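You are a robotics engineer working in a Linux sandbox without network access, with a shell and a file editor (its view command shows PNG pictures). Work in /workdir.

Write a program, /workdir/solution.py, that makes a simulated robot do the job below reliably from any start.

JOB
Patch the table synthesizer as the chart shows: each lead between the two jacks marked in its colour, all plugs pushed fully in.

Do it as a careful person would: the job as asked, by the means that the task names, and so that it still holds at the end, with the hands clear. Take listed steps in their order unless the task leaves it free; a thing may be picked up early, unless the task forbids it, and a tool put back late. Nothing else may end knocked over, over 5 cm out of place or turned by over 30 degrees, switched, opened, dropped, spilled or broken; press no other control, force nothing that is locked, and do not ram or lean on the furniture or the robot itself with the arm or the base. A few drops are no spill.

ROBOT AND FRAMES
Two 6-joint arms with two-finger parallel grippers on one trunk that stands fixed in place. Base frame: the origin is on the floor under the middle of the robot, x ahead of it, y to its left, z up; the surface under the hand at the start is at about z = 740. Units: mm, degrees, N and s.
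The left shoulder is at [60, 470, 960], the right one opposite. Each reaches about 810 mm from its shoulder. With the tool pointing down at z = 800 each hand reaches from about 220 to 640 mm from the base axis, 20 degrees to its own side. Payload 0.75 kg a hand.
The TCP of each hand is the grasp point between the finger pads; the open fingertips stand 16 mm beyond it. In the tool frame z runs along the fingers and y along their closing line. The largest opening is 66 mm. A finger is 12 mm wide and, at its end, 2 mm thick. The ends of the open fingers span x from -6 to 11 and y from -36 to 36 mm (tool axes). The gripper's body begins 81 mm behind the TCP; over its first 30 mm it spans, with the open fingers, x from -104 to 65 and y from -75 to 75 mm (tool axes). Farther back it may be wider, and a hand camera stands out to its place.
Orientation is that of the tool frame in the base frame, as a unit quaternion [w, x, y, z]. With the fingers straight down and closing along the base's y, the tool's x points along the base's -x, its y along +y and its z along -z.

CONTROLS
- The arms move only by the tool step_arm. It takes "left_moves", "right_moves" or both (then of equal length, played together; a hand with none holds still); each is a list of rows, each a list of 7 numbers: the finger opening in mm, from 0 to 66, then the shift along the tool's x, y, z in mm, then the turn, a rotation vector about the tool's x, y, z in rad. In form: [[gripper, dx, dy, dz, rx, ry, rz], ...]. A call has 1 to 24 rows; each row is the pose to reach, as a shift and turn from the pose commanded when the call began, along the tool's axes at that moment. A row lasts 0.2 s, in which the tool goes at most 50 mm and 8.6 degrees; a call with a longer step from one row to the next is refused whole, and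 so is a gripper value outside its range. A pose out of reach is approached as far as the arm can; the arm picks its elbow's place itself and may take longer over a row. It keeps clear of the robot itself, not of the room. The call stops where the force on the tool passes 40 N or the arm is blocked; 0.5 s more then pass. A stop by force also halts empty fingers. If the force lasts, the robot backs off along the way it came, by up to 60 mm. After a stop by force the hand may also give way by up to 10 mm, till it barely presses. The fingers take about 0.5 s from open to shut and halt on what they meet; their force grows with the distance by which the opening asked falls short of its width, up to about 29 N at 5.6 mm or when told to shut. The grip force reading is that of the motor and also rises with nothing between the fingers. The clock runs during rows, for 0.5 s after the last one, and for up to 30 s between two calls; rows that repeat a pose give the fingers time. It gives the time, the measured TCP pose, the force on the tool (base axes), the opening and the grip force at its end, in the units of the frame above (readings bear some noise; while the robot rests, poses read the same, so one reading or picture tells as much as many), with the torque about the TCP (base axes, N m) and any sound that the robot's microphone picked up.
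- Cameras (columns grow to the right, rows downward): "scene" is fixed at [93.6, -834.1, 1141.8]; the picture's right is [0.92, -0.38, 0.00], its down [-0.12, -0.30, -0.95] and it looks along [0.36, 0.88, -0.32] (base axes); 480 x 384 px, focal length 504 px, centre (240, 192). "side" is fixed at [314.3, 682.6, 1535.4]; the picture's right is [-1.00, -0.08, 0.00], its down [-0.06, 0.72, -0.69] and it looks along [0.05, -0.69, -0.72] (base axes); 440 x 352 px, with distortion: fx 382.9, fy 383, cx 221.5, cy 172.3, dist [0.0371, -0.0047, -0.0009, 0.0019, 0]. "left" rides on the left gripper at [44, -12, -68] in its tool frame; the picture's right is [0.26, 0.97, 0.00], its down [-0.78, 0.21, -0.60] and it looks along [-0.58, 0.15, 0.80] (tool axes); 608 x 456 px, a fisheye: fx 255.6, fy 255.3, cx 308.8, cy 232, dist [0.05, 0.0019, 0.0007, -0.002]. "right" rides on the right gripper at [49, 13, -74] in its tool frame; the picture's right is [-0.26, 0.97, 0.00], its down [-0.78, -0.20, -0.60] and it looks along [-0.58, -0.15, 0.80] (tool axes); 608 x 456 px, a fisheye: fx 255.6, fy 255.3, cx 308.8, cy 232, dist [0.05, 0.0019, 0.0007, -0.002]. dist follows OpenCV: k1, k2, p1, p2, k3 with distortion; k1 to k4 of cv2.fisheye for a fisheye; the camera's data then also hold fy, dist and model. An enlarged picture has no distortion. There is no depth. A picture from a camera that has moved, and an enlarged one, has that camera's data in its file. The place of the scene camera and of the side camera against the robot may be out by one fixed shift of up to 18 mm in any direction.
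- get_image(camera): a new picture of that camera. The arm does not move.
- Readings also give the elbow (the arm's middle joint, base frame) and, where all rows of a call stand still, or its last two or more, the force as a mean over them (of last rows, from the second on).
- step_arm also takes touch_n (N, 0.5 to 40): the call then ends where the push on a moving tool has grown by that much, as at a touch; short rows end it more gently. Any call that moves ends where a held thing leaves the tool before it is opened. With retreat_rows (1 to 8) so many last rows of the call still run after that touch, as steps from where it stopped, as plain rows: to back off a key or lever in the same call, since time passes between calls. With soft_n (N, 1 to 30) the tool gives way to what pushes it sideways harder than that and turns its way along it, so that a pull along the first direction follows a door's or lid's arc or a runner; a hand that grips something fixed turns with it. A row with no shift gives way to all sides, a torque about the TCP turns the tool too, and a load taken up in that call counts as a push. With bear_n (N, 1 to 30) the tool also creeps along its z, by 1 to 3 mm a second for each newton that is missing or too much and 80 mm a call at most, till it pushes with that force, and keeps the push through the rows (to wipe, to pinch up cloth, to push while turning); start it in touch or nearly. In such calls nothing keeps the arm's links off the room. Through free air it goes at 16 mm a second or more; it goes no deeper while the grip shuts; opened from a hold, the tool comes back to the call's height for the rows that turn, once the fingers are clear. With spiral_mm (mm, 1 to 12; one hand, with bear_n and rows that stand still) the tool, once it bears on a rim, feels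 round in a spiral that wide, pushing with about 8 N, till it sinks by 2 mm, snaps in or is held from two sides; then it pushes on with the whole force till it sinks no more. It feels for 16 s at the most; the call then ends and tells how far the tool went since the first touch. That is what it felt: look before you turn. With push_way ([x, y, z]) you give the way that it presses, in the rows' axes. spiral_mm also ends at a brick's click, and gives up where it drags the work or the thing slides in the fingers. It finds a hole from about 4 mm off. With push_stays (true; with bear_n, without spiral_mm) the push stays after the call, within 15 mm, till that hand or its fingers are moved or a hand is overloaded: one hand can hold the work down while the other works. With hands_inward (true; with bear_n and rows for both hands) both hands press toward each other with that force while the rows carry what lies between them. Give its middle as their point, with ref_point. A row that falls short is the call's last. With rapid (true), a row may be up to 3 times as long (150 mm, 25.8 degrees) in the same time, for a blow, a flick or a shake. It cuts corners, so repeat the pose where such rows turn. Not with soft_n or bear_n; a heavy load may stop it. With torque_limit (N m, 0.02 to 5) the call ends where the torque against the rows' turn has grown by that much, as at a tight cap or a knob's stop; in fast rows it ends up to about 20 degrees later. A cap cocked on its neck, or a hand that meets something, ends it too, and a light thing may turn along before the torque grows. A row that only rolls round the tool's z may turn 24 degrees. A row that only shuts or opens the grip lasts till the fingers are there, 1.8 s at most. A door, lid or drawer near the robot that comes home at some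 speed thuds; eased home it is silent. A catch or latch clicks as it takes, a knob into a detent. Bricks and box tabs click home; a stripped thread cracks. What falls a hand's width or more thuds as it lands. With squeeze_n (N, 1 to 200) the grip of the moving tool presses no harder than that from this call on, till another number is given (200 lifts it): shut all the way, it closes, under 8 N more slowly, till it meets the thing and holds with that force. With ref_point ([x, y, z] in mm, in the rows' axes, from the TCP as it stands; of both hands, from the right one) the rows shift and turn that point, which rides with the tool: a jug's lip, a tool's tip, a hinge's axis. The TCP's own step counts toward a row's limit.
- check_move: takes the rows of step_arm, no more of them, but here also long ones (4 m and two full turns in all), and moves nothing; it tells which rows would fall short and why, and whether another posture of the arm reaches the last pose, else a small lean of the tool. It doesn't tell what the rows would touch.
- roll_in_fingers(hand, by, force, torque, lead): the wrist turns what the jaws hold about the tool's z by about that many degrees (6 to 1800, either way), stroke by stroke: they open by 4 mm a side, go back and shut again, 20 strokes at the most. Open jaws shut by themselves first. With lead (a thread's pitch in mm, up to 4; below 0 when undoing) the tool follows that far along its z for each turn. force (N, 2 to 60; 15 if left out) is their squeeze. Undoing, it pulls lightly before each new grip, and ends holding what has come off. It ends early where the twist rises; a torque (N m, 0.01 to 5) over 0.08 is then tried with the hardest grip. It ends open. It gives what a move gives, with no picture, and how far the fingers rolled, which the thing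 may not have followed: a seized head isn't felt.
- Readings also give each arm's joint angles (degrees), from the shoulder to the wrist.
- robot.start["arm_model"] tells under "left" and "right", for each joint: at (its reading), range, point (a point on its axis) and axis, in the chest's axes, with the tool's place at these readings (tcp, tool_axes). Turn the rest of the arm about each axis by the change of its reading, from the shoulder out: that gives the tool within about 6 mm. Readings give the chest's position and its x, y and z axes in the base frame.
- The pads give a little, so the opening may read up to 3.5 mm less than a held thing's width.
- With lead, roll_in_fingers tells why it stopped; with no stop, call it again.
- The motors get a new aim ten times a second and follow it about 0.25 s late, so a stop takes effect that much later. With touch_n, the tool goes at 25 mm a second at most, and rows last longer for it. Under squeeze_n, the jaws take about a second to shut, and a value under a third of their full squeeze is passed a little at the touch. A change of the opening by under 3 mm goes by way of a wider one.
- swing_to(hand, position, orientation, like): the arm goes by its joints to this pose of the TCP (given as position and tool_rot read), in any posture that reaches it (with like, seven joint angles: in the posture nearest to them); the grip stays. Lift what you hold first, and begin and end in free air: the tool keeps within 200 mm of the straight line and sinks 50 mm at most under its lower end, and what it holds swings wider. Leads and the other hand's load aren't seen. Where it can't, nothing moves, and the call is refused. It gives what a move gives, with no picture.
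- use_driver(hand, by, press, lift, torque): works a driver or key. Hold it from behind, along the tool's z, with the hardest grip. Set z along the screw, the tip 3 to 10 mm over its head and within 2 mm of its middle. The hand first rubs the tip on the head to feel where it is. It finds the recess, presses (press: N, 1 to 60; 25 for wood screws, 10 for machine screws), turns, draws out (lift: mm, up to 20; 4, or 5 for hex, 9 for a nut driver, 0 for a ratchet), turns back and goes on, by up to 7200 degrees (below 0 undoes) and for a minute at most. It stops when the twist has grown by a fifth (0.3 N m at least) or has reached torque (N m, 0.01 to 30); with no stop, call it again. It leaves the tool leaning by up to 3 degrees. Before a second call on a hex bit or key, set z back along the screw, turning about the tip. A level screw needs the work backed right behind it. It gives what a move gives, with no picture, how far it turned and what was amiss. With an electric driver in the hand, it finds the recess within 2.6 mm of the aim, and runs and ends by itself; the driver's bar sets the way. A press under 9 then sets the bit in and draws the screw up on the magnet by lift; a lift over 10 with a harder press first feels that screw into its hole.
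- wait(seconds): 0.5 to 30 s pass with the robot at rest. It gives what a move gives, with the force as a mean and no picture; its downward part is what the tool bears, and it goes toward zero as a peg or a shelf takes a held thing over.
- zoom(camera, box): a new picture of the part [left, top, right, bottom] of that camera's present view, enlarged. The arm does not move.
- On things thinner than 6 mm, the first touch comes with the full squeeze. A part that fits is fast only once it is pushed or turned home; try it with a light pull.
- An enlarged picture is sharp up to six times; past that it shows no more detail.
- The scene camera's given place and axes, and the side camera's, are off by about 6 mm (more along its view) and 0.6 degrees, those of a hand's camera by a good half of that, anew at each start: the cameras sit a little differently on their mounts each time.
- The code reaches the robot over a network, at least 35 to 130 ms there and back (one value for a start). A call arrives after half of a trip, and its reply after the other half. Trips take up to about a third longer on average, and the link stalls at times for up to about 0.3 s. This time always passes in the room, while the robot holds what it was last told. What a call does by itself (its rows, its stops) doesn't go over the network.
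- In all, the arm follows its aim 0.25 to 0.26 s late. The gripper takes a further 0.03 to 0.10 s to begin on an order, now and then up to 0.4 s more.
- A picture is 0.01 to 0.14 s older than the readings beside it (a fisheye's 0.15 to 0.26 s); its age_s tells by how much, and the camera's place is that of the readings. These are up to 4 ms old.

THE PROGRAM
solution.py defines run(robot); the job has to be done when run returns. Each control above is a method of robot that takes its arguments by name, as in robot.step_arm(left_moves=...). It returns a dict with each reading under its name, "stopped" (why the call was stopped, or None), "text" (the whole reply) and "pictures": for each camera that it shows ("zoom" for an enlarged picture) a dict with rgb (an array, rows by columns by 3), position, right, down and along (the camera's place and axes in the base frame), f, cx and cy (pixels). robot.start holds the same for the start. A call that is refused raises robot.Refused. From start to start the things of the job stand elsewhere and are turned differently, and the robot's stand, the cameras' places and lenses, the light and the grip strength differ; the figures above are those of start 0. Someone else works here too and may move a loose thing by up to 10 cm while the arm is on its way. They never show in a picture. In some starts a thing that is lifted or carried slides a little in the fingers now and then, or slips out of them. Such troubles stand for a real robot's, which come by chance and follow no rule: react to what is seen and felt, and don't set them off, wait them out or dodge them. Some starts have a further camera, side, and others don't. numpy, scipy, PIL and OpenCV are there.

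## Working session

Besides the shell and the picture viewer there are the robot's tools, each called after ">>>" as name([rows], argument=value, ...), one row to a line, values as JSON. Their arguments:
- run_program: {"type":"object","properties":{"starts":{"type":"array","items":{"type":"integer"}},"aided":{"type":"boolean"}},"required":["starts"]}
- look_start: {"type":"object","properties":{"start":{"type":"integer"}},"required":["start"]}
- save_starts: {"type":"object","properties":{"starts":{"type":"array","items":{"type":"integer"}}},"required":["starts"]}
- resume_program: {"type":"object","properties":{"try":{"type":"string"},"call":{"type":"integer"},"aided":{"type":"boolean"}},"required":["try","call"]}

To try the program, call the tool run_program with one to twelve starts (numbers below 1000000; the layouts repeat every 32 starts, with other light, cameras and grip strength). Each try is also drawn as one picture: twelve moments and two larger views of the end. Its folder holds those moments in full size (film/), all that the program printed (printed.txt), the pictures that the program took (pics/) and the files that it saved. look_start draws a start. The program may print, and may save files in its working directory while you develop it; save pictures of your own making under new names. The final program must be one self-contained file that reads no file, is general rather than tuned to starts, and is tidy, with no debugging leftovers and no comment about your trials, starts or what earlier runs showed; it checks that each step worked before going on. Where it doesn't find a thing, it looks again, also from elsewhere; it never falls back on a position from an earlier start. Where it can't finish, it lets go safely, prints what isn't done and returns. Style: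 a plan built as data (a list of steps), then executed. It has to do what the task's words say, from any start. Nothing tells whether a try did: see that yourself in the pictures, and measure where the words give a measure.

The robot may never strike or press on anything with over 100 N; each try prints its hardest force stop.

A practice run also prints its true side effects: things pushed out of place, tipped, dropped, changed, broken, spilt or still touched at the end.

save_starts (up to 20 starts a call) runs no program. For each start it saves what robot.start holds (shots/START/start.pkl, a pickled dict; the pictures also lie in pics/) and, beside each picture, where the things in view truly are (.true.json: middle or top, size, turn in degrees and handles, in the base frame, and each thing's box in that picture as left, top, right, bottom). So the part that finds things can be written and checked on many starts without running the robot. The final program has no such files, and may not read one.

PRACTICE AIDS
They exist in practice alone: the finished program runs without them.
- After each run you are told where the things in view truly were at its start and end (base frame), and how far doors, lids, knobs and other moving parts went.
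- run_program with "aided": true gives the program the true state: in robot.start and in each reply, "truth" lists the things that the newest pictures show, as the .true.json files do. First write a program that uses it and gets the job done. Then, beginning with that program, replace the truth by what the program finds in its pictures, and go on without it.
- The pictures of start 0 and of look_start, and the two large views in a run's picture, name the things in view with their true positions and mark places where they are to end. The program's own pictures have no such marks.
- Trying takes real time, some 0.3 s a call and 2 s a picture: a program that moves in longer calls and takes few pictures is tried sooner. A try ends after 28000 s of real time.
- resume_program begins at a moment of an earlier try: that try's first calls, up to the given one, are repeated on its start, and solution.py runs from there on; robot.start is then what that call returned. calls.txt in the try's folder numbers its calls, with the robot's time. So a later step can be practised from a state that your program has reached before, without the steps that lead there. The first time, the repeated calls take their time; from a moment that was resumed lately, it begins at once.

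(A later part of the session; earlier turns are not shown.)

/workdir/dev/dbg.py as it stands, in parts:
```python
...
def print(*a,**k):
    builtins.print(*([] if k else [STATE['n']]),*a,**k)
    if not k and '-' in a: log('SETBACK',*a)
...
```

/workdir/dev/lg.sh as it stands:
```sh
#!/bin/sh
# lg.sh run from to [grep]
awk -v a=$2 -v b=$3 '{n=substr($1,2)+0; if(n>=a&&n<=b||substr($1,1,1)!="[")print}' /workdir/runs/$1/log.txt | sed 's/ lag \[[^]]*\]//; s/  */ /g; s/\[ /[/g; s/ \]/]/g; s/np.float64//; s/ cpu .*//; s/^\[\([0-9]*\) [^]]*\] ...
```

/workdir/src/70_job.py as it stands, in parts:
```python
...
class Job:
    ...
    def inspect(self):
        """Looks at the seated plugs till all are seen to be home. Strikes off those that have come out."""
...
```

```bash
cd /workdir/dev; W=180 sh lg.sh 039_start458 249 284 | cut -c1-180 | head -70
```

```text
249 << held_plug [l, Plug([5.9 0. 7.8] [0.61 0. 0.8] th37 s0.00)] -> Plug([5.7 0.2 6.9] [0.59 -0.01 0.8] th36 s0.48)
249 >> seat [l, Plug([5.7 0.2 6.9] [0.59 -0.01 0.8] th36 s0.48), 8, red]
251 l move [34.6 28.2 58.3] err [-0. 0.3 0.9] [0.5 -0.3 0.1] F [0.3, -0.1, 2.4] gap 10.2 33.3 strain 0.0 {'rest': 1, 'pace': 32}
252 l bearings True [-0.1 0.1 0.5] [-0.02 -0.02 -0.12] (0.5, 1.5) panel [461.2 117.1 795.7] -0.23
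253 l move [50.4 26.2 35.6] err [-2.3 -1.6 2.2] [0.1 -0.2 -0.2] F [-6.6, 3.6, 5.4] gap 10.2 32.8 strain 0.0 {'pace': 15, 'rest': 1}
254 l bearings True [0. -0.1 0.1] [-0.02 0.01 0.04] (0.5, 1.5) panel [461.2 117.2 795.7] -0.25
255 << held_plug [l, Plug([5.7 0.2 6.9] [0.59 -0.01 0.8] th36 s0.48)] -> Plug([6.1 0.1 6.4] [0.59 0. 0.81] th36 s0.53)
256 l move [52.6 26.9 29.] err [-0.6 -1. 0.9] [-0.1 -0.2 -0.1] F [-5.8, 2.4, 4.9] gap 10.2 33.0 strain 0.0 {'pace': 3}
257 l move [53. 27.7 23.2] err [-0.2 -0.2 -1.] [0.1 0.1 -0.3] F [-3.8, 2.9, 6.6] gap 10.2 32.8 strain 0.0 {'pace': 3, 'push': array([-0., -0., -2.])}
258 l move [53.1 27.8 22.] err [-0.2 -0.1 -0.2] [-0.2 -0. 0.4] F [-3.2, -0.3, 9.2] gap 10.2 33.2 strain 0.0 {'pace': 3, 'push': array([0.33, 0.19, -2.74])}
258 << ease_in [l, Plug([6.1 0.1 6.4] [0.59 0. 0.81] th36 s0.53), 0, [48. 28. 0.]] -> True
259 l move [52.9 27.7 16.] err [-0.3 -0.2 4.9] [-0. -0.3 0.] F [-5.3, 0.0, 19.4] gap 10.2 33.4 strain 0.0 {'pace': 3, 'push': array([0, 0, -10])}
260 l move [53. 27.5 14.8] err [-0.2 -0.4 3.7] [0.1 -0.3 -0.2] F [-7.1, 4.1, 24.0] gap 10.2 32.7 strain 0.0 {'pace': 3, 'push': array([0, 0, -16])}
261 l move [52.8 27.6 15.] err [-0.2 0.2 0.2] [-0.2 -0.1 0.3] F [-2.9, -1.1, 8.5] gap 10.2 32.7 strain 0.0 {'push': array([-0., -0., -2.])}
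262 l move [52.7 27.7 14.8] err [0. 0. 0.] [0. 0. 0.] F [0.0, -0.5, 2.9] gap 21.4 0.0 strain 0.0 {'opening': 21}
263 l move [52.6 27.9 16.6] err [0.3 -0.1 -0.2] [-0.1 -0.2 0.3] F [-0.5, 0.3, -0.2] gap 21.4 0.0 strain 0.0 {'pace': 3}
264 l move [54.6 26.6 19.8] err [0. 0. 0.] [0. 0. 0.] F [2.9, -2.0, -1.6] gap 10.5 28.9 strain 0.0 {'opening': 0, 'squeeze_n': 200}
265 l move [56.3 26.4 18.4] err [3.9 -1.4 6.2] [-0.6 -0.8 -0.4] F [3.0, -2.8, 17.5] gap 10.2 27.7 strain 0.0 {'pace': 3, 'push': array([0, 0, -10])}
266 l move [55.4 27.3 17.3] err [3.1 -0.6 5.1] [-0.5 -0.7 -0.2] F [5.5, -4.3, 20.3] gap 10.2 27.4 strain 0.0 {'pace': 3, 'push': array([0, 0, -16])}
267 l move [55.6 27.4 18.1] err [0.3 0.2 -5.2] [-0.1 0.4 -0.1] F [4.9, -4.7, -6.3] gap 10.2 27.1 strain 0.0 {'pace': 3, 'push': array([0., 0., 2.]), 'squeeze_n': 200}
268 l move [56. 27.6 18.7] err [0.7 0.4 -5.4] [-0.2 0.4 0.2] F [5.8, -6.4, -9.3] gap 9.9 27.4 strain 0.0 {'pace': 3, 'push': array([0., 0., 6.]), 'squeeze_n': 200}
269 l move [56.9 27.8 20.8] err [1.6 0.6 -3.9] [-0.1 0.4 0.1] F [4.4, -4.6, -13.1] gap 8.8 23.5 strain 0.0 {'pace': 3, 'push': array([2.46, -0.43, 10.]), 'squeeze_n': 200}
269 SETBACK patch red - the fingers stand 8.8 mm apart, which is not a plug
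270 >> recover []
271 l move [57.4 27.8 21.1] err [0.4 -0. 0.3] [-0.1 -0.1 -0.] F [0.3, -1.2, -1.9] gap 8.5 22.4 strain 0.0 {'push': array([0., 0., 0.])}
272 l move [57.1 27.7 20.9] err [0. 0. 0.] [0. 0. 0.] F [-2.0, 0.2, 0.7] gap 20.4 0.2 strain 0.0 {'opening': 21}
273 l move [4.5 32.6 119.1] err [0.7 3.5 -4.4] [0.2 0.3 0.1] F [0.2, 0.6, -3.7] gap 20.4 0.1 strain 0.0 {'pace': 25}
274 l move [4.1 33.2 119.5] err [-0.4 0.5 -0.4] [0.2 0.3 0.1] F [-0.7, 0.5, -3.0] gap 20.4 0.0 strain 0.0 
275 l move [5.2 32.3 146.3] err [0.7 -0.4 -3.7] [0.6 -0. 0.3] F [-3.6, 3.7, -0.8] gap 20.4 0.1 strain 0.0 
275 << recover [] -> None
275 >> plug_in [red]
275 >> search [red]
276 l move [36. 224.2 137.] err [-0.4 -0.8 -0.5] [-0.5 0.2 -0.2] F [1.1, 0.3, 2.1] gap 65.6 0.0 strain 0.0 {'rest': 1, 'opening': 66}
278 << close_up [l, [46.19 23.02 6.], red] -> [[Plug([47.2 25. 14.9] [-0. 0.02 -1.] th-180 s0.89)], ,]
278 << grasp [l, Plug([47.2 25. 14.9] [-0. 0.02 -1.] th-180 s0.89)] -> [4.9, Pose([46. 25. 25.] z[0.64 0. -0.77])]
278 << grasp [r, Plug([47.2 25. 14.9] [-0. 0.02 -1.] th-180 s0.89)] -> [inf, None]
278 << search [red] -> [l, Plug([47.2 25. 14.9] [-0. 0.02 -1.] th-180 s0.89)]
278 >> pick [l, Plug([47.2 25. 14.9] [-0. 0.02 -1.] th-180 s0.89), red]
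278 << grasp [l, Plug([47.2 25. 14.9] [-0. 0.02 -1.] th-180 s0.89)] -> [4.9, Pose([46. 25. 25.] z[0.64 0. -0.77])]
279 l move [31.2 25.2 35.6] err [0.5 0.2 -3.2] [0.3 0.1 -0.2] F [0.8, -1.8, 1.4] gap 31.6 0.0 strain 0.0 {'rest': 1, 'opening': 32}
280 << close_up [l, [47.21 25.02 14.92], red] -> [[Plug([107.3 33.4 -7.8] [0.97 0.21 0.11] th84 s0.41)], ,]
280 << sight [l, Plug([47.2 25. 14.9] [-0. 0.02 -1.] th-180 s0.89), red] -> None
282 << close_up [l, [85.99 29.9 6.], red] -> [[], ,]
283 << close_up [l, [288.26 410.56 -49.5], red] -> [[], ,]
283 SETBACK patch red - the plug is not where it was seen
284 >> recover []
```

```bash
cd /workdir; cat src/50_hand.py
```

```text
def tool_axes(facing, lean=0.0, sway=0.0):
    """Fingers down and the camera looking toward `facing`; a lean points the fingers that way too."""
    axes = about_z(np.radians(facing)) @ turn([np.radians(sway), 0, 0]) @ about_y(-np.radians(lean))
    return axes * [-1, 1, -1]


def placed(axes, point, on_tool=GRIP):
    """The tool's pose that brings a point of the tool to a point of the room."""
    return Pose(axes, point - axes @ on_tool)


def at_height(pose, height):
    return pose.shifted(UP * (height - pose(GRIP)[2]))


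def raised(pose, height):
    return at_height(pose, max(height, pose(GRIP)[2]))


class Setback(Exception):
    """A step did not work out."""


class Hand:
    """One arm with its gripper and camera. Poses are true ones, in the panel's frame."""

    def __init__(self, robot, name, calibration):
        self.robot, self.name, self.calibration = robot, name, calibration
        self.side = 1 if name == "left" else -1
        first = 4 if name == "left" else 16
        self.offsets, self.mount_error = slice(first, first + 6), slice(first + 6, first + 12)
        self.linkage = Linkage(robot.start["arm_model"][name], robot.start["chest position"])
        self.note(robot.start)
        self.aim, self.opening, self.heard = self.reading, 66.0, set()
        self.lens = View(robot.start["pictures"][name])
        self.told_mount = self.reading.inverse() @ self.lens.told

    def __str__(self):
        return self.name

    def note(self, reply):
        self.reply = reply
        axes = Rotation.from_quat(np.roll(reply[self.name + "_tool_rot"], -1)).as_matrix()
        self.reading = Pose(axes, reply[self.name + "_position"])
        self.angles = self.linkage.joints(self.reading)
        self.gap, self.force = reply[self.name + "_finger_gap"], reply[self.name + "_wrist_force"]

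    def holds_plug(self):
        return self.opening == 0 and 9 < self.gap < 12.8

    def tool_at(self, angles, state):
        return Calibration.panel(state).inverse() @ self.linkage.tool(angles + state[self.offsets])

    def mount_at(self, state):
        return self.told_mount.nudged(state[self.mount_error])

    @property
    def pose(self):
        return self.tool_at(self.angles, self.calibration.state)

    @property
    def mount(self):
        return self.mount_at(self.calibration.state)

    def angles_for(self, pose):
        state = self.calibration.state
        return self.linkage.joints(Calibration.panel(state) @ pose) - state[self.offsets]

    def strain(self, pose):
        """A cost for the arm's posture at this pose; infinite where it is out of reach."""
        q = self.angles_for(pose)
        low, high = self.linkage.limits.T
        ease = np.degrees(min(3 * min(*(q - low), *(high - q)) - 0.1, q[2] - 0.42, q[4] - 0.25, 1.6 - abs(q[3])))
        return max(12 - ease, 0) ** 2 / 25 if ease > 0 else np.inf

    def way_through(self, goals, pace):
        """Joint angles along straight lines through the goals, one set for each row."""
        way, here = [], self.angles
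        for goal in goals:
            there = self.angles_for(goal)
            start, end = self.linkage.tool(here).p, self.linkage.tool(there).p
            turns = [self.linkage.tool(q).R for q in np.linspace(here, there, 5)]
            swing = sum(norm(turn_vector(a.T @ b)) for a, b in zip(turns, turns[1:]))
            count = int(max(norm(end - start) / pace, swing / 0.135)) + 1
            for part in np.arange(1, count) / count:
                axes = self.linkage.tool(here + (there - here) * part).R
                angles = self.linkage.joints(Pose(axes, start + (end - start) * part))
                way.append(np.clip(angles, *(self.linkage.limits + [0.02, -0.02]).T))
            way.append(there)
            here = there
        return way

    def move(self, *goals, opening=None, pace=42, rest=0, push=None, **options):
        """Goes through the goals, aiming each joint ahead by its lag. Tells whether it got there unhindered.

        Moves that may end in touch with something give the force with which to push on it.
        """
        self.opening = self.opening if opening is None else opening
        force = Calibration.panel(self.calibration.state).R @ (np.zeros(3) if push is None else push)
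        aims, last, trend = [self.aim], self.angles, np.full(6, 0.5)
        for angles in self.way_through(goals, pace):
            trend, last = np.clip(trend + (angles - last) / 0.003, 0, 1), angles
            backward, forward = self.linkage.lags(angles)
            aim = self.linkage.tool(angles + backward + trend * (forward - backward) + self.linkage.give(angles, force))
            previous, twist = aims[-1], aims[-1].twist_to(aim)
            count = int(max(norm(twist[:3]) / 49, norm(twist[3:]) / 0.148)) + 1
            aims += [previous.nudged(twist * (i + 1) / count) for i in range(count)]
        unhindered = self.play(aims[1:] + aims[-1:] * rest or aims, options)
        trusted = [1, trend[1] > 0.9, 1, 1, 1, 1]
        miss = self.linkage.tool(last).twist_to(self.linkage.tool(last + (self.angles - last) * trusted))
        if unhindered and goals and push is None and norm(miss[:3]) < 15:
            self.aim = self.aim.nudged(0.4 * miss)
        held_back = norm(self.linkage.tool(last).p - self.reading.p) > 20 and norm(self.force) > 12
        return unhindered and not held_back

    def reach(self, *goals, **options):
        """A move without which the step cannot go on."""
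        if not self.move(*goals, **options):
            raise Setback(f"the {self.name} hand was stopped on its way")

    def creep(self, *goals):
        """Goes through the goals in short moves, so that it soon notices if it is held back."""
        return all(self.move(self.tool_at(angles, self.calibration.state)) for angles in self.way_through(goals, 25))

    def play(self, aims, options):
        while aims:
            steps = [self.aim.inverse() @ aim for aim in aims[:20]]
            rows = [[float(v) for v in (self.opening, *step.p, *turn_vector(step.R))] for step in steps]
            self.note(self.robot.step_arm(**{self.name + "_moves": rows}, **options))
            self.aim, aims = aims[len(rows) - 1], aims[len(rows):]
            self.heard |= {sound for sound in ("snap", "pop") if sound in self.reply["text"]}
            if self.reply["stopped"] or "out of reach" in self.reply["text"]:
                self.aim = self.reading
                return False
        return True

    def picture(self, around=None, size=180):
        """A picture from the hand's camera, enlarged round a point if one is given."""
        self.lens.pose = self.pose @ self.mount
        if around is None:
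            return View(self.robot.get_image(camera=self.name)["pictures"][self.name], self.lens.pose)
        limit = np.array(self.lens.rgb.shape[1::-1]) - size
        corner = np.clip(self.lens.project(around) - np.divide(size, 2), 0, limit)
        box = [int(v) for v in (*corner, *(corner + size))]
        return View(self.robot.zoom(camera=self.name, box=box)["pictures"]["zoom"], self.lens.pose)

    def hidden(self, view):
        """The pixels of a picture just taken that show the fingers or the lens's rim."""
        mask = finger_mask(view, view.pose @ self.mount.inverse(), self.gap)
        return mask | ~view.shows(np.stack(np.indices(mask.shape)[::-1], -1))

    def take_bearings(self, view, jacks, shifts):
        """Corrects the view's pose and the calibration by these jacks. Tells whether it could.

        Of the distances by which the synthesizer may have shifted, it takes the least that suits the picture.
        """
        def expectation(shift):
            self.calibration.covariance = known
            self.calibration.allow_shift(shift)
            return self.calibration.expect(lambda state: guess.twist_to(self.tool_at(self.angles, state) @ self.mount_at(state)),
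                                           [0.7, 0.7, 1.2, 0.003, 0.003, 0.003])

        guess, known = view.pose, self.calibration.covariance
        seen = identify_jacks(view, expectation(max(shifts))[1], jacks)
        for shift in shifts if seen else ():
            (rough, points, bearings), (slopes, before) = seen, expectation(shift)
            pose, after, _ = fit_camera(rough, guess, np.linalg.inv(before), points, bearings, 0.001, 8)
            change, misfits = guess.twist_to(pose), norm(bearings - bearing_model(pose, points)[0])
            if np.quantile(misfits, 0.3, method="lower") < 0.003 and change @ np.linalg.solve(before, change) < 14 + shift:
                self.calibration.learn(slopes, before, change, after)
                view.pose = pose
                return True
        self.calibration.covariance = known
        return False

    def sight_fingertips(self):
        """How clearly the fingertips' outline shows, and where the point between them lies in the camera's axes."""
        view, mount = self.picture(self.pose(GRIP), 220), self.mount
        view.pose = mount
        grey = cv2.GaussianBlur(cv2.cvtColor(view.rgb, cv2.COLOR_RGB2GRAY).astype(np.float32), (0, 0), 1)
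        field = -np.minimum(grey / (0.7 * np.percentile(grey, 90)), 1)
        points = np.concatenate([np.linspace(*edge, 14)[1:-1] for edge in FINGER_EDGES]) + [0, self.gap / 2, 0]
        runs = np.repeat(FINGER_EDGES[:, 1] - FINGER_EDGES[:, 0], 12, 0)
        points, runs = np.r_[points, points * [1, -1, 1]], np.r_[runs, runs * [-1, 1, -1]]
        pairs = np.stack([points, points + unit(np.cross(points - mount.p, runs))], 1)
        shifts = np.mgrid[-8:9:1.3, -8:9:1.3, -21:22:3].reshape(3, -1).T @ mount.R.T
        best = shifts[np.argmax(contrast(field, view.project(pairs[::2] + shifts[:, None, None]), 1.2))]
        shift = fit_outline(lambda by: view.project(pairs + by), field, best, [3, 3, 3], (2, 1, 1, 0.5))
        return contrast(field, view.project(pairs + shift), 0.4), mount.inverse()(GRIP + shift)

    def learn_mount(self, grip):
        """Takes in where the camera sees the point between the fingertips."""
        slopes, before = self.calibration.expect(lambda state: self.mount_at(state).inverse()(GRIP), np.full(3, 0.25))
        self.calibration.learn(slopes, before, grip - self.mount.inverse()(GRIP), np.zeros((3, 3)))
```

```bash
cd /workdir/dev; PYTHONPATH=. python3 - <<'E'
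from ed import *
import inspect, ed
print(inspect.getsource(ed))
E
cd /workdir; cat src/10_geometry.py src/12_search.py src/15_outline.py src/20_panel.py
```

```text
def sub(f,a,b,n=1):
    f='/workdir/src/'+f;s=open(f).read();assert s.count(a)>=1,(f,a);open(f,'w').write(s.replace(a,b) if n==0 else s.replace(a,b,n))
def between(f,a,b,new):
    f='/workdir/src/'+f;s=open(f).read();i=s.index(a);j=s.index(b,i) if b else len(s);open(f,'w').write(s[:i]+new+s[j:])

# ---------------------------------------------------------------- geometry

UP = np.array([0.0, 0.0, 1.0])


def unit(v):
    v = np.asarray(v, float)
    return v / (np.linalg.norm(v, axis=-1, keepdims=True) + 1e-12)


def norm(v):
    return np.linalg.norm(v, axis=-1)


def skew(v):
    """Cross-product matrices of one vector or of many."""
    v = np.asarray(v, float)
    m = np.zeros(v.shape + (3,))
    m[..., 2, 1], m[..., 0, 2], m[..., 1, 0] = v[..., 0], v[..., 1], v[..., 2]
    return m - np.swapaxes(m, -1, -2)


def turn(vector):
    """The rotation matrix of a rotation vector."""
    return cv2.Rodrigues(np.array(vector, float))[0]


def about_y(angle):
    c, s = np.cos(angle), np.sin(angle)
    return np.array([[c, 0, s], [0, 1, 0], [-s, 0, c]])


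def about_z(angle):
    c, s = np.cos(angle), np.sin(angle)
    return np.array([[c, -s, 0], [s, c, 0], [0, 0, 1]])


def turn_vector(matrix):
    return Rotation.from_matrix(matrix).as_rotvec()


def angle_between(a, b):
    return np.degrees(np.arccos(np.clip(np.sum(unit(a) * unit(b), -1), -1, 1)))


def heading(degrees):
    return np.array([np.cos(np.radians(degrees)), np.sin(np.radians(degrees)), 0.0])


class Pose:
    """A rigid placement: axes (as columns) and origin."""

    def __init__(self, axes=np.eye(3), origin=(0, 0, 0)):
        self.R = np.array(axes, float)
        self.p = np.array(origin, float)

    def __matmul__(self, other):
        return Pose(self.R @ other.R, self.R @ other.p + self.p)

    def __call__(self, points):
        return np.asarray(points, float) @ self.R.T + self.p

    def inverse(self):
        return Pose(self.R.T, -self.R.T @ self.p)

    def shifted(self, by):
        return Pose(self.R, self.p + by)

    def nudged(self, twist):
        """Shifted by twist[:3] and turned about its own origin by twist[3:]."""
        return Pose(turn(twist[3:]) @ self.R, self.p + twist[:3])

    def twist_to(self, other):
        return np.r_[other.p - self.p, turn_vector(other.R @ self.R.T)]


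class View:
    """A picture, its lens and the pose of its camera."""

    def __init__(self, picture, pose=None):
        self.rgb = picture["rgb"]
        self.focal = np.array([picture["f"], picture.get("fy", picture["f"])])
        self.centre = np.array([picture["cx"], picture["cy"]]) - 0.5
        self.fisheye = picture.get("model") == "fisheye"
        self.dist = picture.get("dist", np.zeros(4))
        axes = np.column_stack([picture["right"], picture["down"], picture["along"]])
        self.told = Pose(Rotation.from_matrix(axes).as_matrix(), picture["position"])
        self.pose = pose or self.told

    def _bend(self, t):
        k, t2 = self.dist, t * t
        if self.fisheye:
            return 1 + t2 * (k[0] + t2 * (k[1] + t2 * (k[2] + t2 * k[3])))
        return 1 + t2 * (k[0] + t2 * k[1])

    def project(self, points):
        d = (np.asarray(points, float) - self.pose.p) @ self.pose.R
        r = np.hypot(d[..., 0], d[..., 1]) + 1e-9
        t = np.minimum(np.arctan2(r, d[..., 2]), 1.5)
        if not self.fisheye:
            t = np.minimum(np.tan(t), 3)
        return self.centre + self.focal * d[..., :2] * (t * self._bend(t) / r)[..., None]

    def bearings(self, pixels):
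        """Unit rays through these pixels, in the camera's axes."""
        n = (np.asarray(pixels, float) - self.centre) / self.focal
        t = r = norm(n)[..., None] + 1e-9
        for _ in range(6):
            t = r / self._bend(t)
        if not self.fisheye:
            t = np.arctan(t)
        return np.concatenate([n / r * np.sin(t), np.cos(t)], -1)

    def on_level(self, pixels, z):
        """Where the rays through these pixels meet the level z."""
        rays = self.bearings(pixels) @ self.pose.R.T
        return self.pose.p + rays * (z - self.pose.p[2]) / np.minimum(rays[..., 2:], -1e-3)

    def shows(self, pixels, margin=2):
        size = np.array(self.rgb.shape[1::-1])
        inside = np.all((pixels >= margin) & (pixels <= size - 1 - margin), -1)
        if self.fisheye:
            inside &= norm(pixels - self.centre) < 0.49 * size[0] - margin
        return inside


def sample(image, pixels):
    """The image's values at any array of pixel positions."""
    pixels = np.asarray(pixels, np.float32)
    flat = pixels.reshape(-1, pixels.shape[-2] if pixels.ndim > 1 else 1, 2)
    out = cv2.remap(image, flat, None, cv2.INTER_LINEAR, borderMode=cv2.BORDER_REPLICATE)
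    return out.reshape(pixels.shape[:-1] + image.shape[2:])


def level_grid(x_range, y_range, z, step):
    xs, ys = np.arange(*x_range, step), np.arange(*y_range, step)
    return np.stack(np.broadcast_arrays(xs[:, None], ys[None], float(z)), -1)


def peaks(score, floor, spacing):
    """Local maxima of a score map as (row, column) to a fraction of a cell, and their scores."""
    top = (score == cv2.dilate(score, np.ones((spacing, spacing)))) & (score > floor)
    top[[0, -1]] = top[:, [0, -1]] = False
    r, c = np.nonzero(top)

    def vertex(before, after):
        return 0.5 * (after - before) / np.maximum(2 * score[r, c] - before - after, 1e-6)

    return np.column_stack([r + vertex(score[r - 1, c], score[r + 1, c]),
                            c + vertex(score[r, c - 1], score[r, c + 1])]), score[r, c]


def scatter(mean, spread, count):
    return mean + spread * np.random.default_rng(1).normal(size=(count, len(mean)))


def evolve(score, guesses, tolerances, brood):
    """Breeds guesses toward the best score(guesses, tolerance) as the tolerance shrinks."""
    rng = np.random.default_rng(0)
    for stage, tolerance in enumerate(tolerances):
        scores = score(guesses, tolerance)
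        best = guesses[np.argsort(-scores)[:brood // (stage + 3)]]
        a, b, c = best[rng.integers(len(best), size=(3, brood))]
        guesses = np.r_[best, a + (b - c) * rng.uniform(0.1, 0.8, (brood, 1))]
    return best[:4].mean(0), scores.max()


def slopes_of(function, values, steps):
    """How the function's outputs change with each of the values."""
    base = function(values)
    return np.stack([(function(values + step) - base) / step.sum() for step in np.diag(steps)], -1)


def contrast(field, pairs, tolerance):
    """How much higher the field is so many mm inside each outline than outside it. NaN is unseen.

    An outline is made of pairs of pixels: a point on it and one that lies 1 mm outside.
    """
    points, outward = pairs[..., 0, :], (pairs[..., 1, :] - pairs[..., 0, :]) * tolerance
    return np.nan_to_num(sample(field, points - outward) - sample(field, points + outward), nan=0.2).mean(-1)


def find_edges(field, pairs, reach):
    """How far outward of each point (in pixels) the field drops most, and by how much."""
    shape, pairs = pairs.shape[:-2], pairs.reshape(-1, 2, 2)
    outward = pairs[:, 1] - pairs[:, 0]
    step = np.maximum(0.5, norm(outward) * reach / 10)[:, None]
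    places = np.arange(-15, 16)
    profile = sample(field, pairs[:, :1] + unit(outward)[:, None] * (step * places)[..., None])
    drop = np.nan_to_num(profile[:, :-6] + profile[:, 1:-5] + profile[:, 2:-4]
                         - profile[:, 4:-2] - profile[:, 5:-1] - profile[:, 6:]) / 3
    offsets, rows = step * places[3:-3], np.arange(len(pairs))
    nearness = np.exp(-0.7 * (offsets / (1 + reach * norm(outward)[:, None])) ** 2)
    best = 1 + np.argmax((drop * nearness)[:, 1:-1], 1)
    before, top, after = drop[rows, best - 1], drop[rows, best], drop[rows, best + 1]
    vertex = np.clip(0.5 * (after - before) / np.maximum(2 * top - before - after, 1e-4), -1, 1)
    return (offsets[rows, best] + vertex * step[:, 0]).reshape(shape), top.reshape(shape)


def fit_outline(outline, field, starts, spread, reaches):
    """From each start, fits values so that outline(values) lies on the field's edges."""
    information, values = np.diag(1 / np.square(spread)), starts
    for reach in reaches:
        pairs = outline(values)
        outward = pairs[..., 1, :] - pairs[..., 0, :]
        offsets, drops = find_edges(field, pairs, reach)
        slopes = slopes_of(lambda v: np.sum(outline(v)[..., 0, :] * unit(outward), -1), values, np.multiply(spread, 1e-3))
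        weights = np.clip(3 * drops - 0.4, 0, 1) / (0.5 + (norm(outward) * reach / 5) ** 2 + offsets ** 2)
        weighted = np.swapaxes(slopes * weights[..., None], -1, -2)
        pull = weighted @ offsets[..., None] + information @ (starts - values)[..., None]
        values = values + np.linalg.solve(information + weighted @ slopes, pull)[..., 0]
    return values


# ---------------------------------------------------------------- the synthesizer
# All work is done in the panel's frame: the origin is the middle of the jack field on the
# panel's face, x points to the knobs, y to the left and z up.

COLUMNS, ROWS = 6, 4
JACKS = np.array([[(1.5 - row) * 32, (2.5 - column) * 56, 0.0]
                  for column in range(COLUMNS) for row in range(ROWS)])
KNOBS = JACKS[::ROWS] + [39, 0, 0]
LABELS = 117.0  # the x of the dark labels behind the knobs
TABLE, FRONT, BACK, FLANK = -55.5, -71.0, 124.0, 180.0
# The case and its two cheeks, each by two opposite corners.
CASE = np.array([[[FRONT, -FLANK, -999], [BACK, FLANK, 0]]]
                + [[[FRONT - 3.5, y, -999], [BACK + 3.5, y + 12, 3]] for y in (-FLANK, FLANK - 12)])


def ground_under(points):
    x, y = points[..., 0], points[..., 1]
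    return np.where((x > FRONT) & (x < BACK) & (np.abs(y) < FLANK), 0, TABLE)


def outside(points, box):
    """How far each point lies outside a box given by two opposite corners."""
    beyond = np.maximum(box[0] - points, points - box[1])
    return norm(np.maximum(beyond, 0)) + np.minimum(beyond.max(-1), 0)


def ring_template(step, radii, shades, blur):
    n = int(radii[-1] / step)
    r = np.hypot(*np.mgrid[-4 * n - 1.5:4 * n + 2, -4 * n - 1.5:4 * n + 2]) * step / 4
    fine = np.float32(np.r_[shades, shades[-1]][np.searchsorted(radii, r)])
    return cv2.GaussianBlur(cv2.resize(fine, None, fx=0.25, fy=0.25, interpolation=cv2.INTER_AREA), (0, 0), blur / step)


def find_rings(view, margin, step):
    """Bearings and match scores of all that looks like a jack's printed ring near the panel."""
    grid = level_grid((-57 - margin, 57 + margin), (-149 - margin, 149 + margin), 0, step)
    grey = cv2.cvtColor(view.rgb, cv2.COLOR_RGB2GRAY).astype(np.float32)
    pixels = view.project(grid)
    flat = sample(cv2.GaussianBlur(grey, (0, 0), 0.7), pixels)
    flat[::2, ::2] += 4  # keeps blank areas from matching by chance
    template = ring_template(step, (2, 3.9, 6.3, 8), (0.5, 0.7, 0, 1), 0.5)
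    score = cv2.matchTemplate(flat, template, cv2.TM_CCOEFF_NORMED)
    cells, scores = peaks(score, 0.55, int(9 / step))
    points = grid[0, 0] + np.c_[(cells + len(template) // 2) * step, np.zeros(len(cells))]
    whole = view.shows(view.project(points[:, None] + [7 * heading(a) for a in range(0, 360, 60)])).all(1)
    return unit(view.pose.inverse()(points[whole])), scores[whole]


def bearing_model(camera, points):
    """Bearings of the points from the camera, and how they change as the camera is nudged."""
    offsets = points - camera.p
    rays = unit(offsets)
    across = (np.eye(3) - rays[:, :, None] * rays[:, None]) / norm(offsets)[:, None, None]
    return rays @ camera.R, camera.R.T @ np.concatenate([-across, skew(rays)], 2)


def fit_camera(camera, guess, information, points, bearings, noise, rounds):
    """The camera pose that best explains the bearings, its covariance and its squared misfit."""
    for _ in range(rounds):
        expected, slopes = bearing_model(camera, points)
        misfit = (bearings - expected) / noise
        weights = 1 / (1 + norm(misfit) ** 2 / 9)
        rows = slopes.reshape(-1, 6) / noise
        weighted = rows.T * np.repeat(weights, 3)
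        covariance = np.linalg.inv(information + weighted @ rows)
        camera = camera.nudged(covariance @ (weighted @ misfit.ravel() + information @ camera.twist_to(guess)))
    off = camera.twist_to(guess)
    misfit = norm(bearings - bearing_model(camera, points)[0]) / noise
    return camera, covariance, off @ information @ off + np.sum(np.minimum(misfit ** 2, 25))


def match_lattice(points, bearings, scores, guess, covariance, noise=0.004):
    """Pairs seen marks with lattice points, growing from single pairs outward.

    Gives the best camera pose, its pairs (point, mark) and its lead over the next best reading.
    """
    information = np.linalg.inv(covariance)

    def gates(camera, spread):
        expected, slopes = bearing_model(camera, points)
        spreads = slopes @ spread @ np.swapaxes(slopes, 1, 2) + noise ** 2 * np.eye(3)
        offs = bearings[None] - expected[:, None]
        spreads = spreads + 0.01 * expected[:, :, None] * expected[:, None]
        return np.sum(offs @ np.linalg.inv(spreads) * offs, -1), np.log(np.linalg.det(spreads))

    first = gates(guess, covariance)[0]
    readings, tried = [(0.0, guess, [])], set()
    for mark in np.argsort(-scores * (first.min(0) < 20))[:3]:
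        for point in np.nonzero(first[:, mark] < 20)[0]:
            if (point, mark) in tried:
                continue
            pairs, camera = [(point, mark)], guess
            while True:
                used, marks = np.transpose(pairs)
                camera, spread, misfit = fit_camera(camera, guess, information, points[used], bearings[marks],
                                                    noise * (4 if len(pairs) == 1 else 1), 4 if len(pairs) < 4 else 2)
                distance, size = gates(camera, spread)
                distance[used] = distance[:, marks] = np.inf
                cost = np.where(distance < 16, distance + size[:, None] - 15 * scores, np.inf)
                if not np.isfinite(cost.min()):
                    break
                pairs.append(np.unravel_index(np.argmin(cost), cost.shape))
            tried.update(pairs)
            readings.append((np.sum(24 * scores[marks] - 8) - misfit, camera, pairs))
    readings.sort(key=lambda reading: -reading[0])
    worth, camera, pairs = readings[0]
    rivals = [other[0] for other in readings[1:] if len(set(other[2]) & set(pairs)) <= len(pairs) // 2]
    return camera, pairs, worth - max(rivals + [0])


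def identify_jacks(view, covariance, jacks):
    """The camera's rough pose, those of these jacks that it sees, and their bearings; None where that is unclear."""
    view = copy.copy(view)
    doubt = np.sqrt(covariance[0, 0] + covariance[1, 1] + view.pose.p[2] ** 2 * (covariance[3, 3] + covariance[4, 4]))
    bearings, scores = find_rings(view, min(10 + 3 * doubt, 220), 0.8)
    needed = 1 if doubt < 4 else 3 if doubt < 30 else 6
    if len(scores) < needed:
        return None
    view.pose, pairs, lead = match_lattice(jacks if doubt < 30 else JACKS, bearings, scores, view.pose, covariance)
    if len(pairs) < needed or lead < 5:
        return None
    bearings, scores = find_rings(view, 60, 0.5)
    spots = view.on_level(view.project(view.pose(bearings)), 0)[:, None]
    strays = (scores > 0.75) & (norm(spots - JACKS).min(1) > 4)
    neighbours = np.concatenate([JACKS + sign * (JACKS[0] - JACKS[jack]) for jack in (1, ROWS) for sign in (1, -1)])
    miscounted = np.any(norm(spots[strays] - neighbours) < 3)
    scores = scores * (norm(spots - jacks).min(1) < 2.5)
    good = scores > np.clip(np.sort(np.r_[0, 0, 0, 0, scores])[-4] - 0.01, 0, 0.7)
    if miscounted or good.sum() < max(min(needed, 2), strays.sum()):
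        return None
    return view.pose, jacks[norm(spots - jacks).argmin(1)[good]], bearings[good]
```

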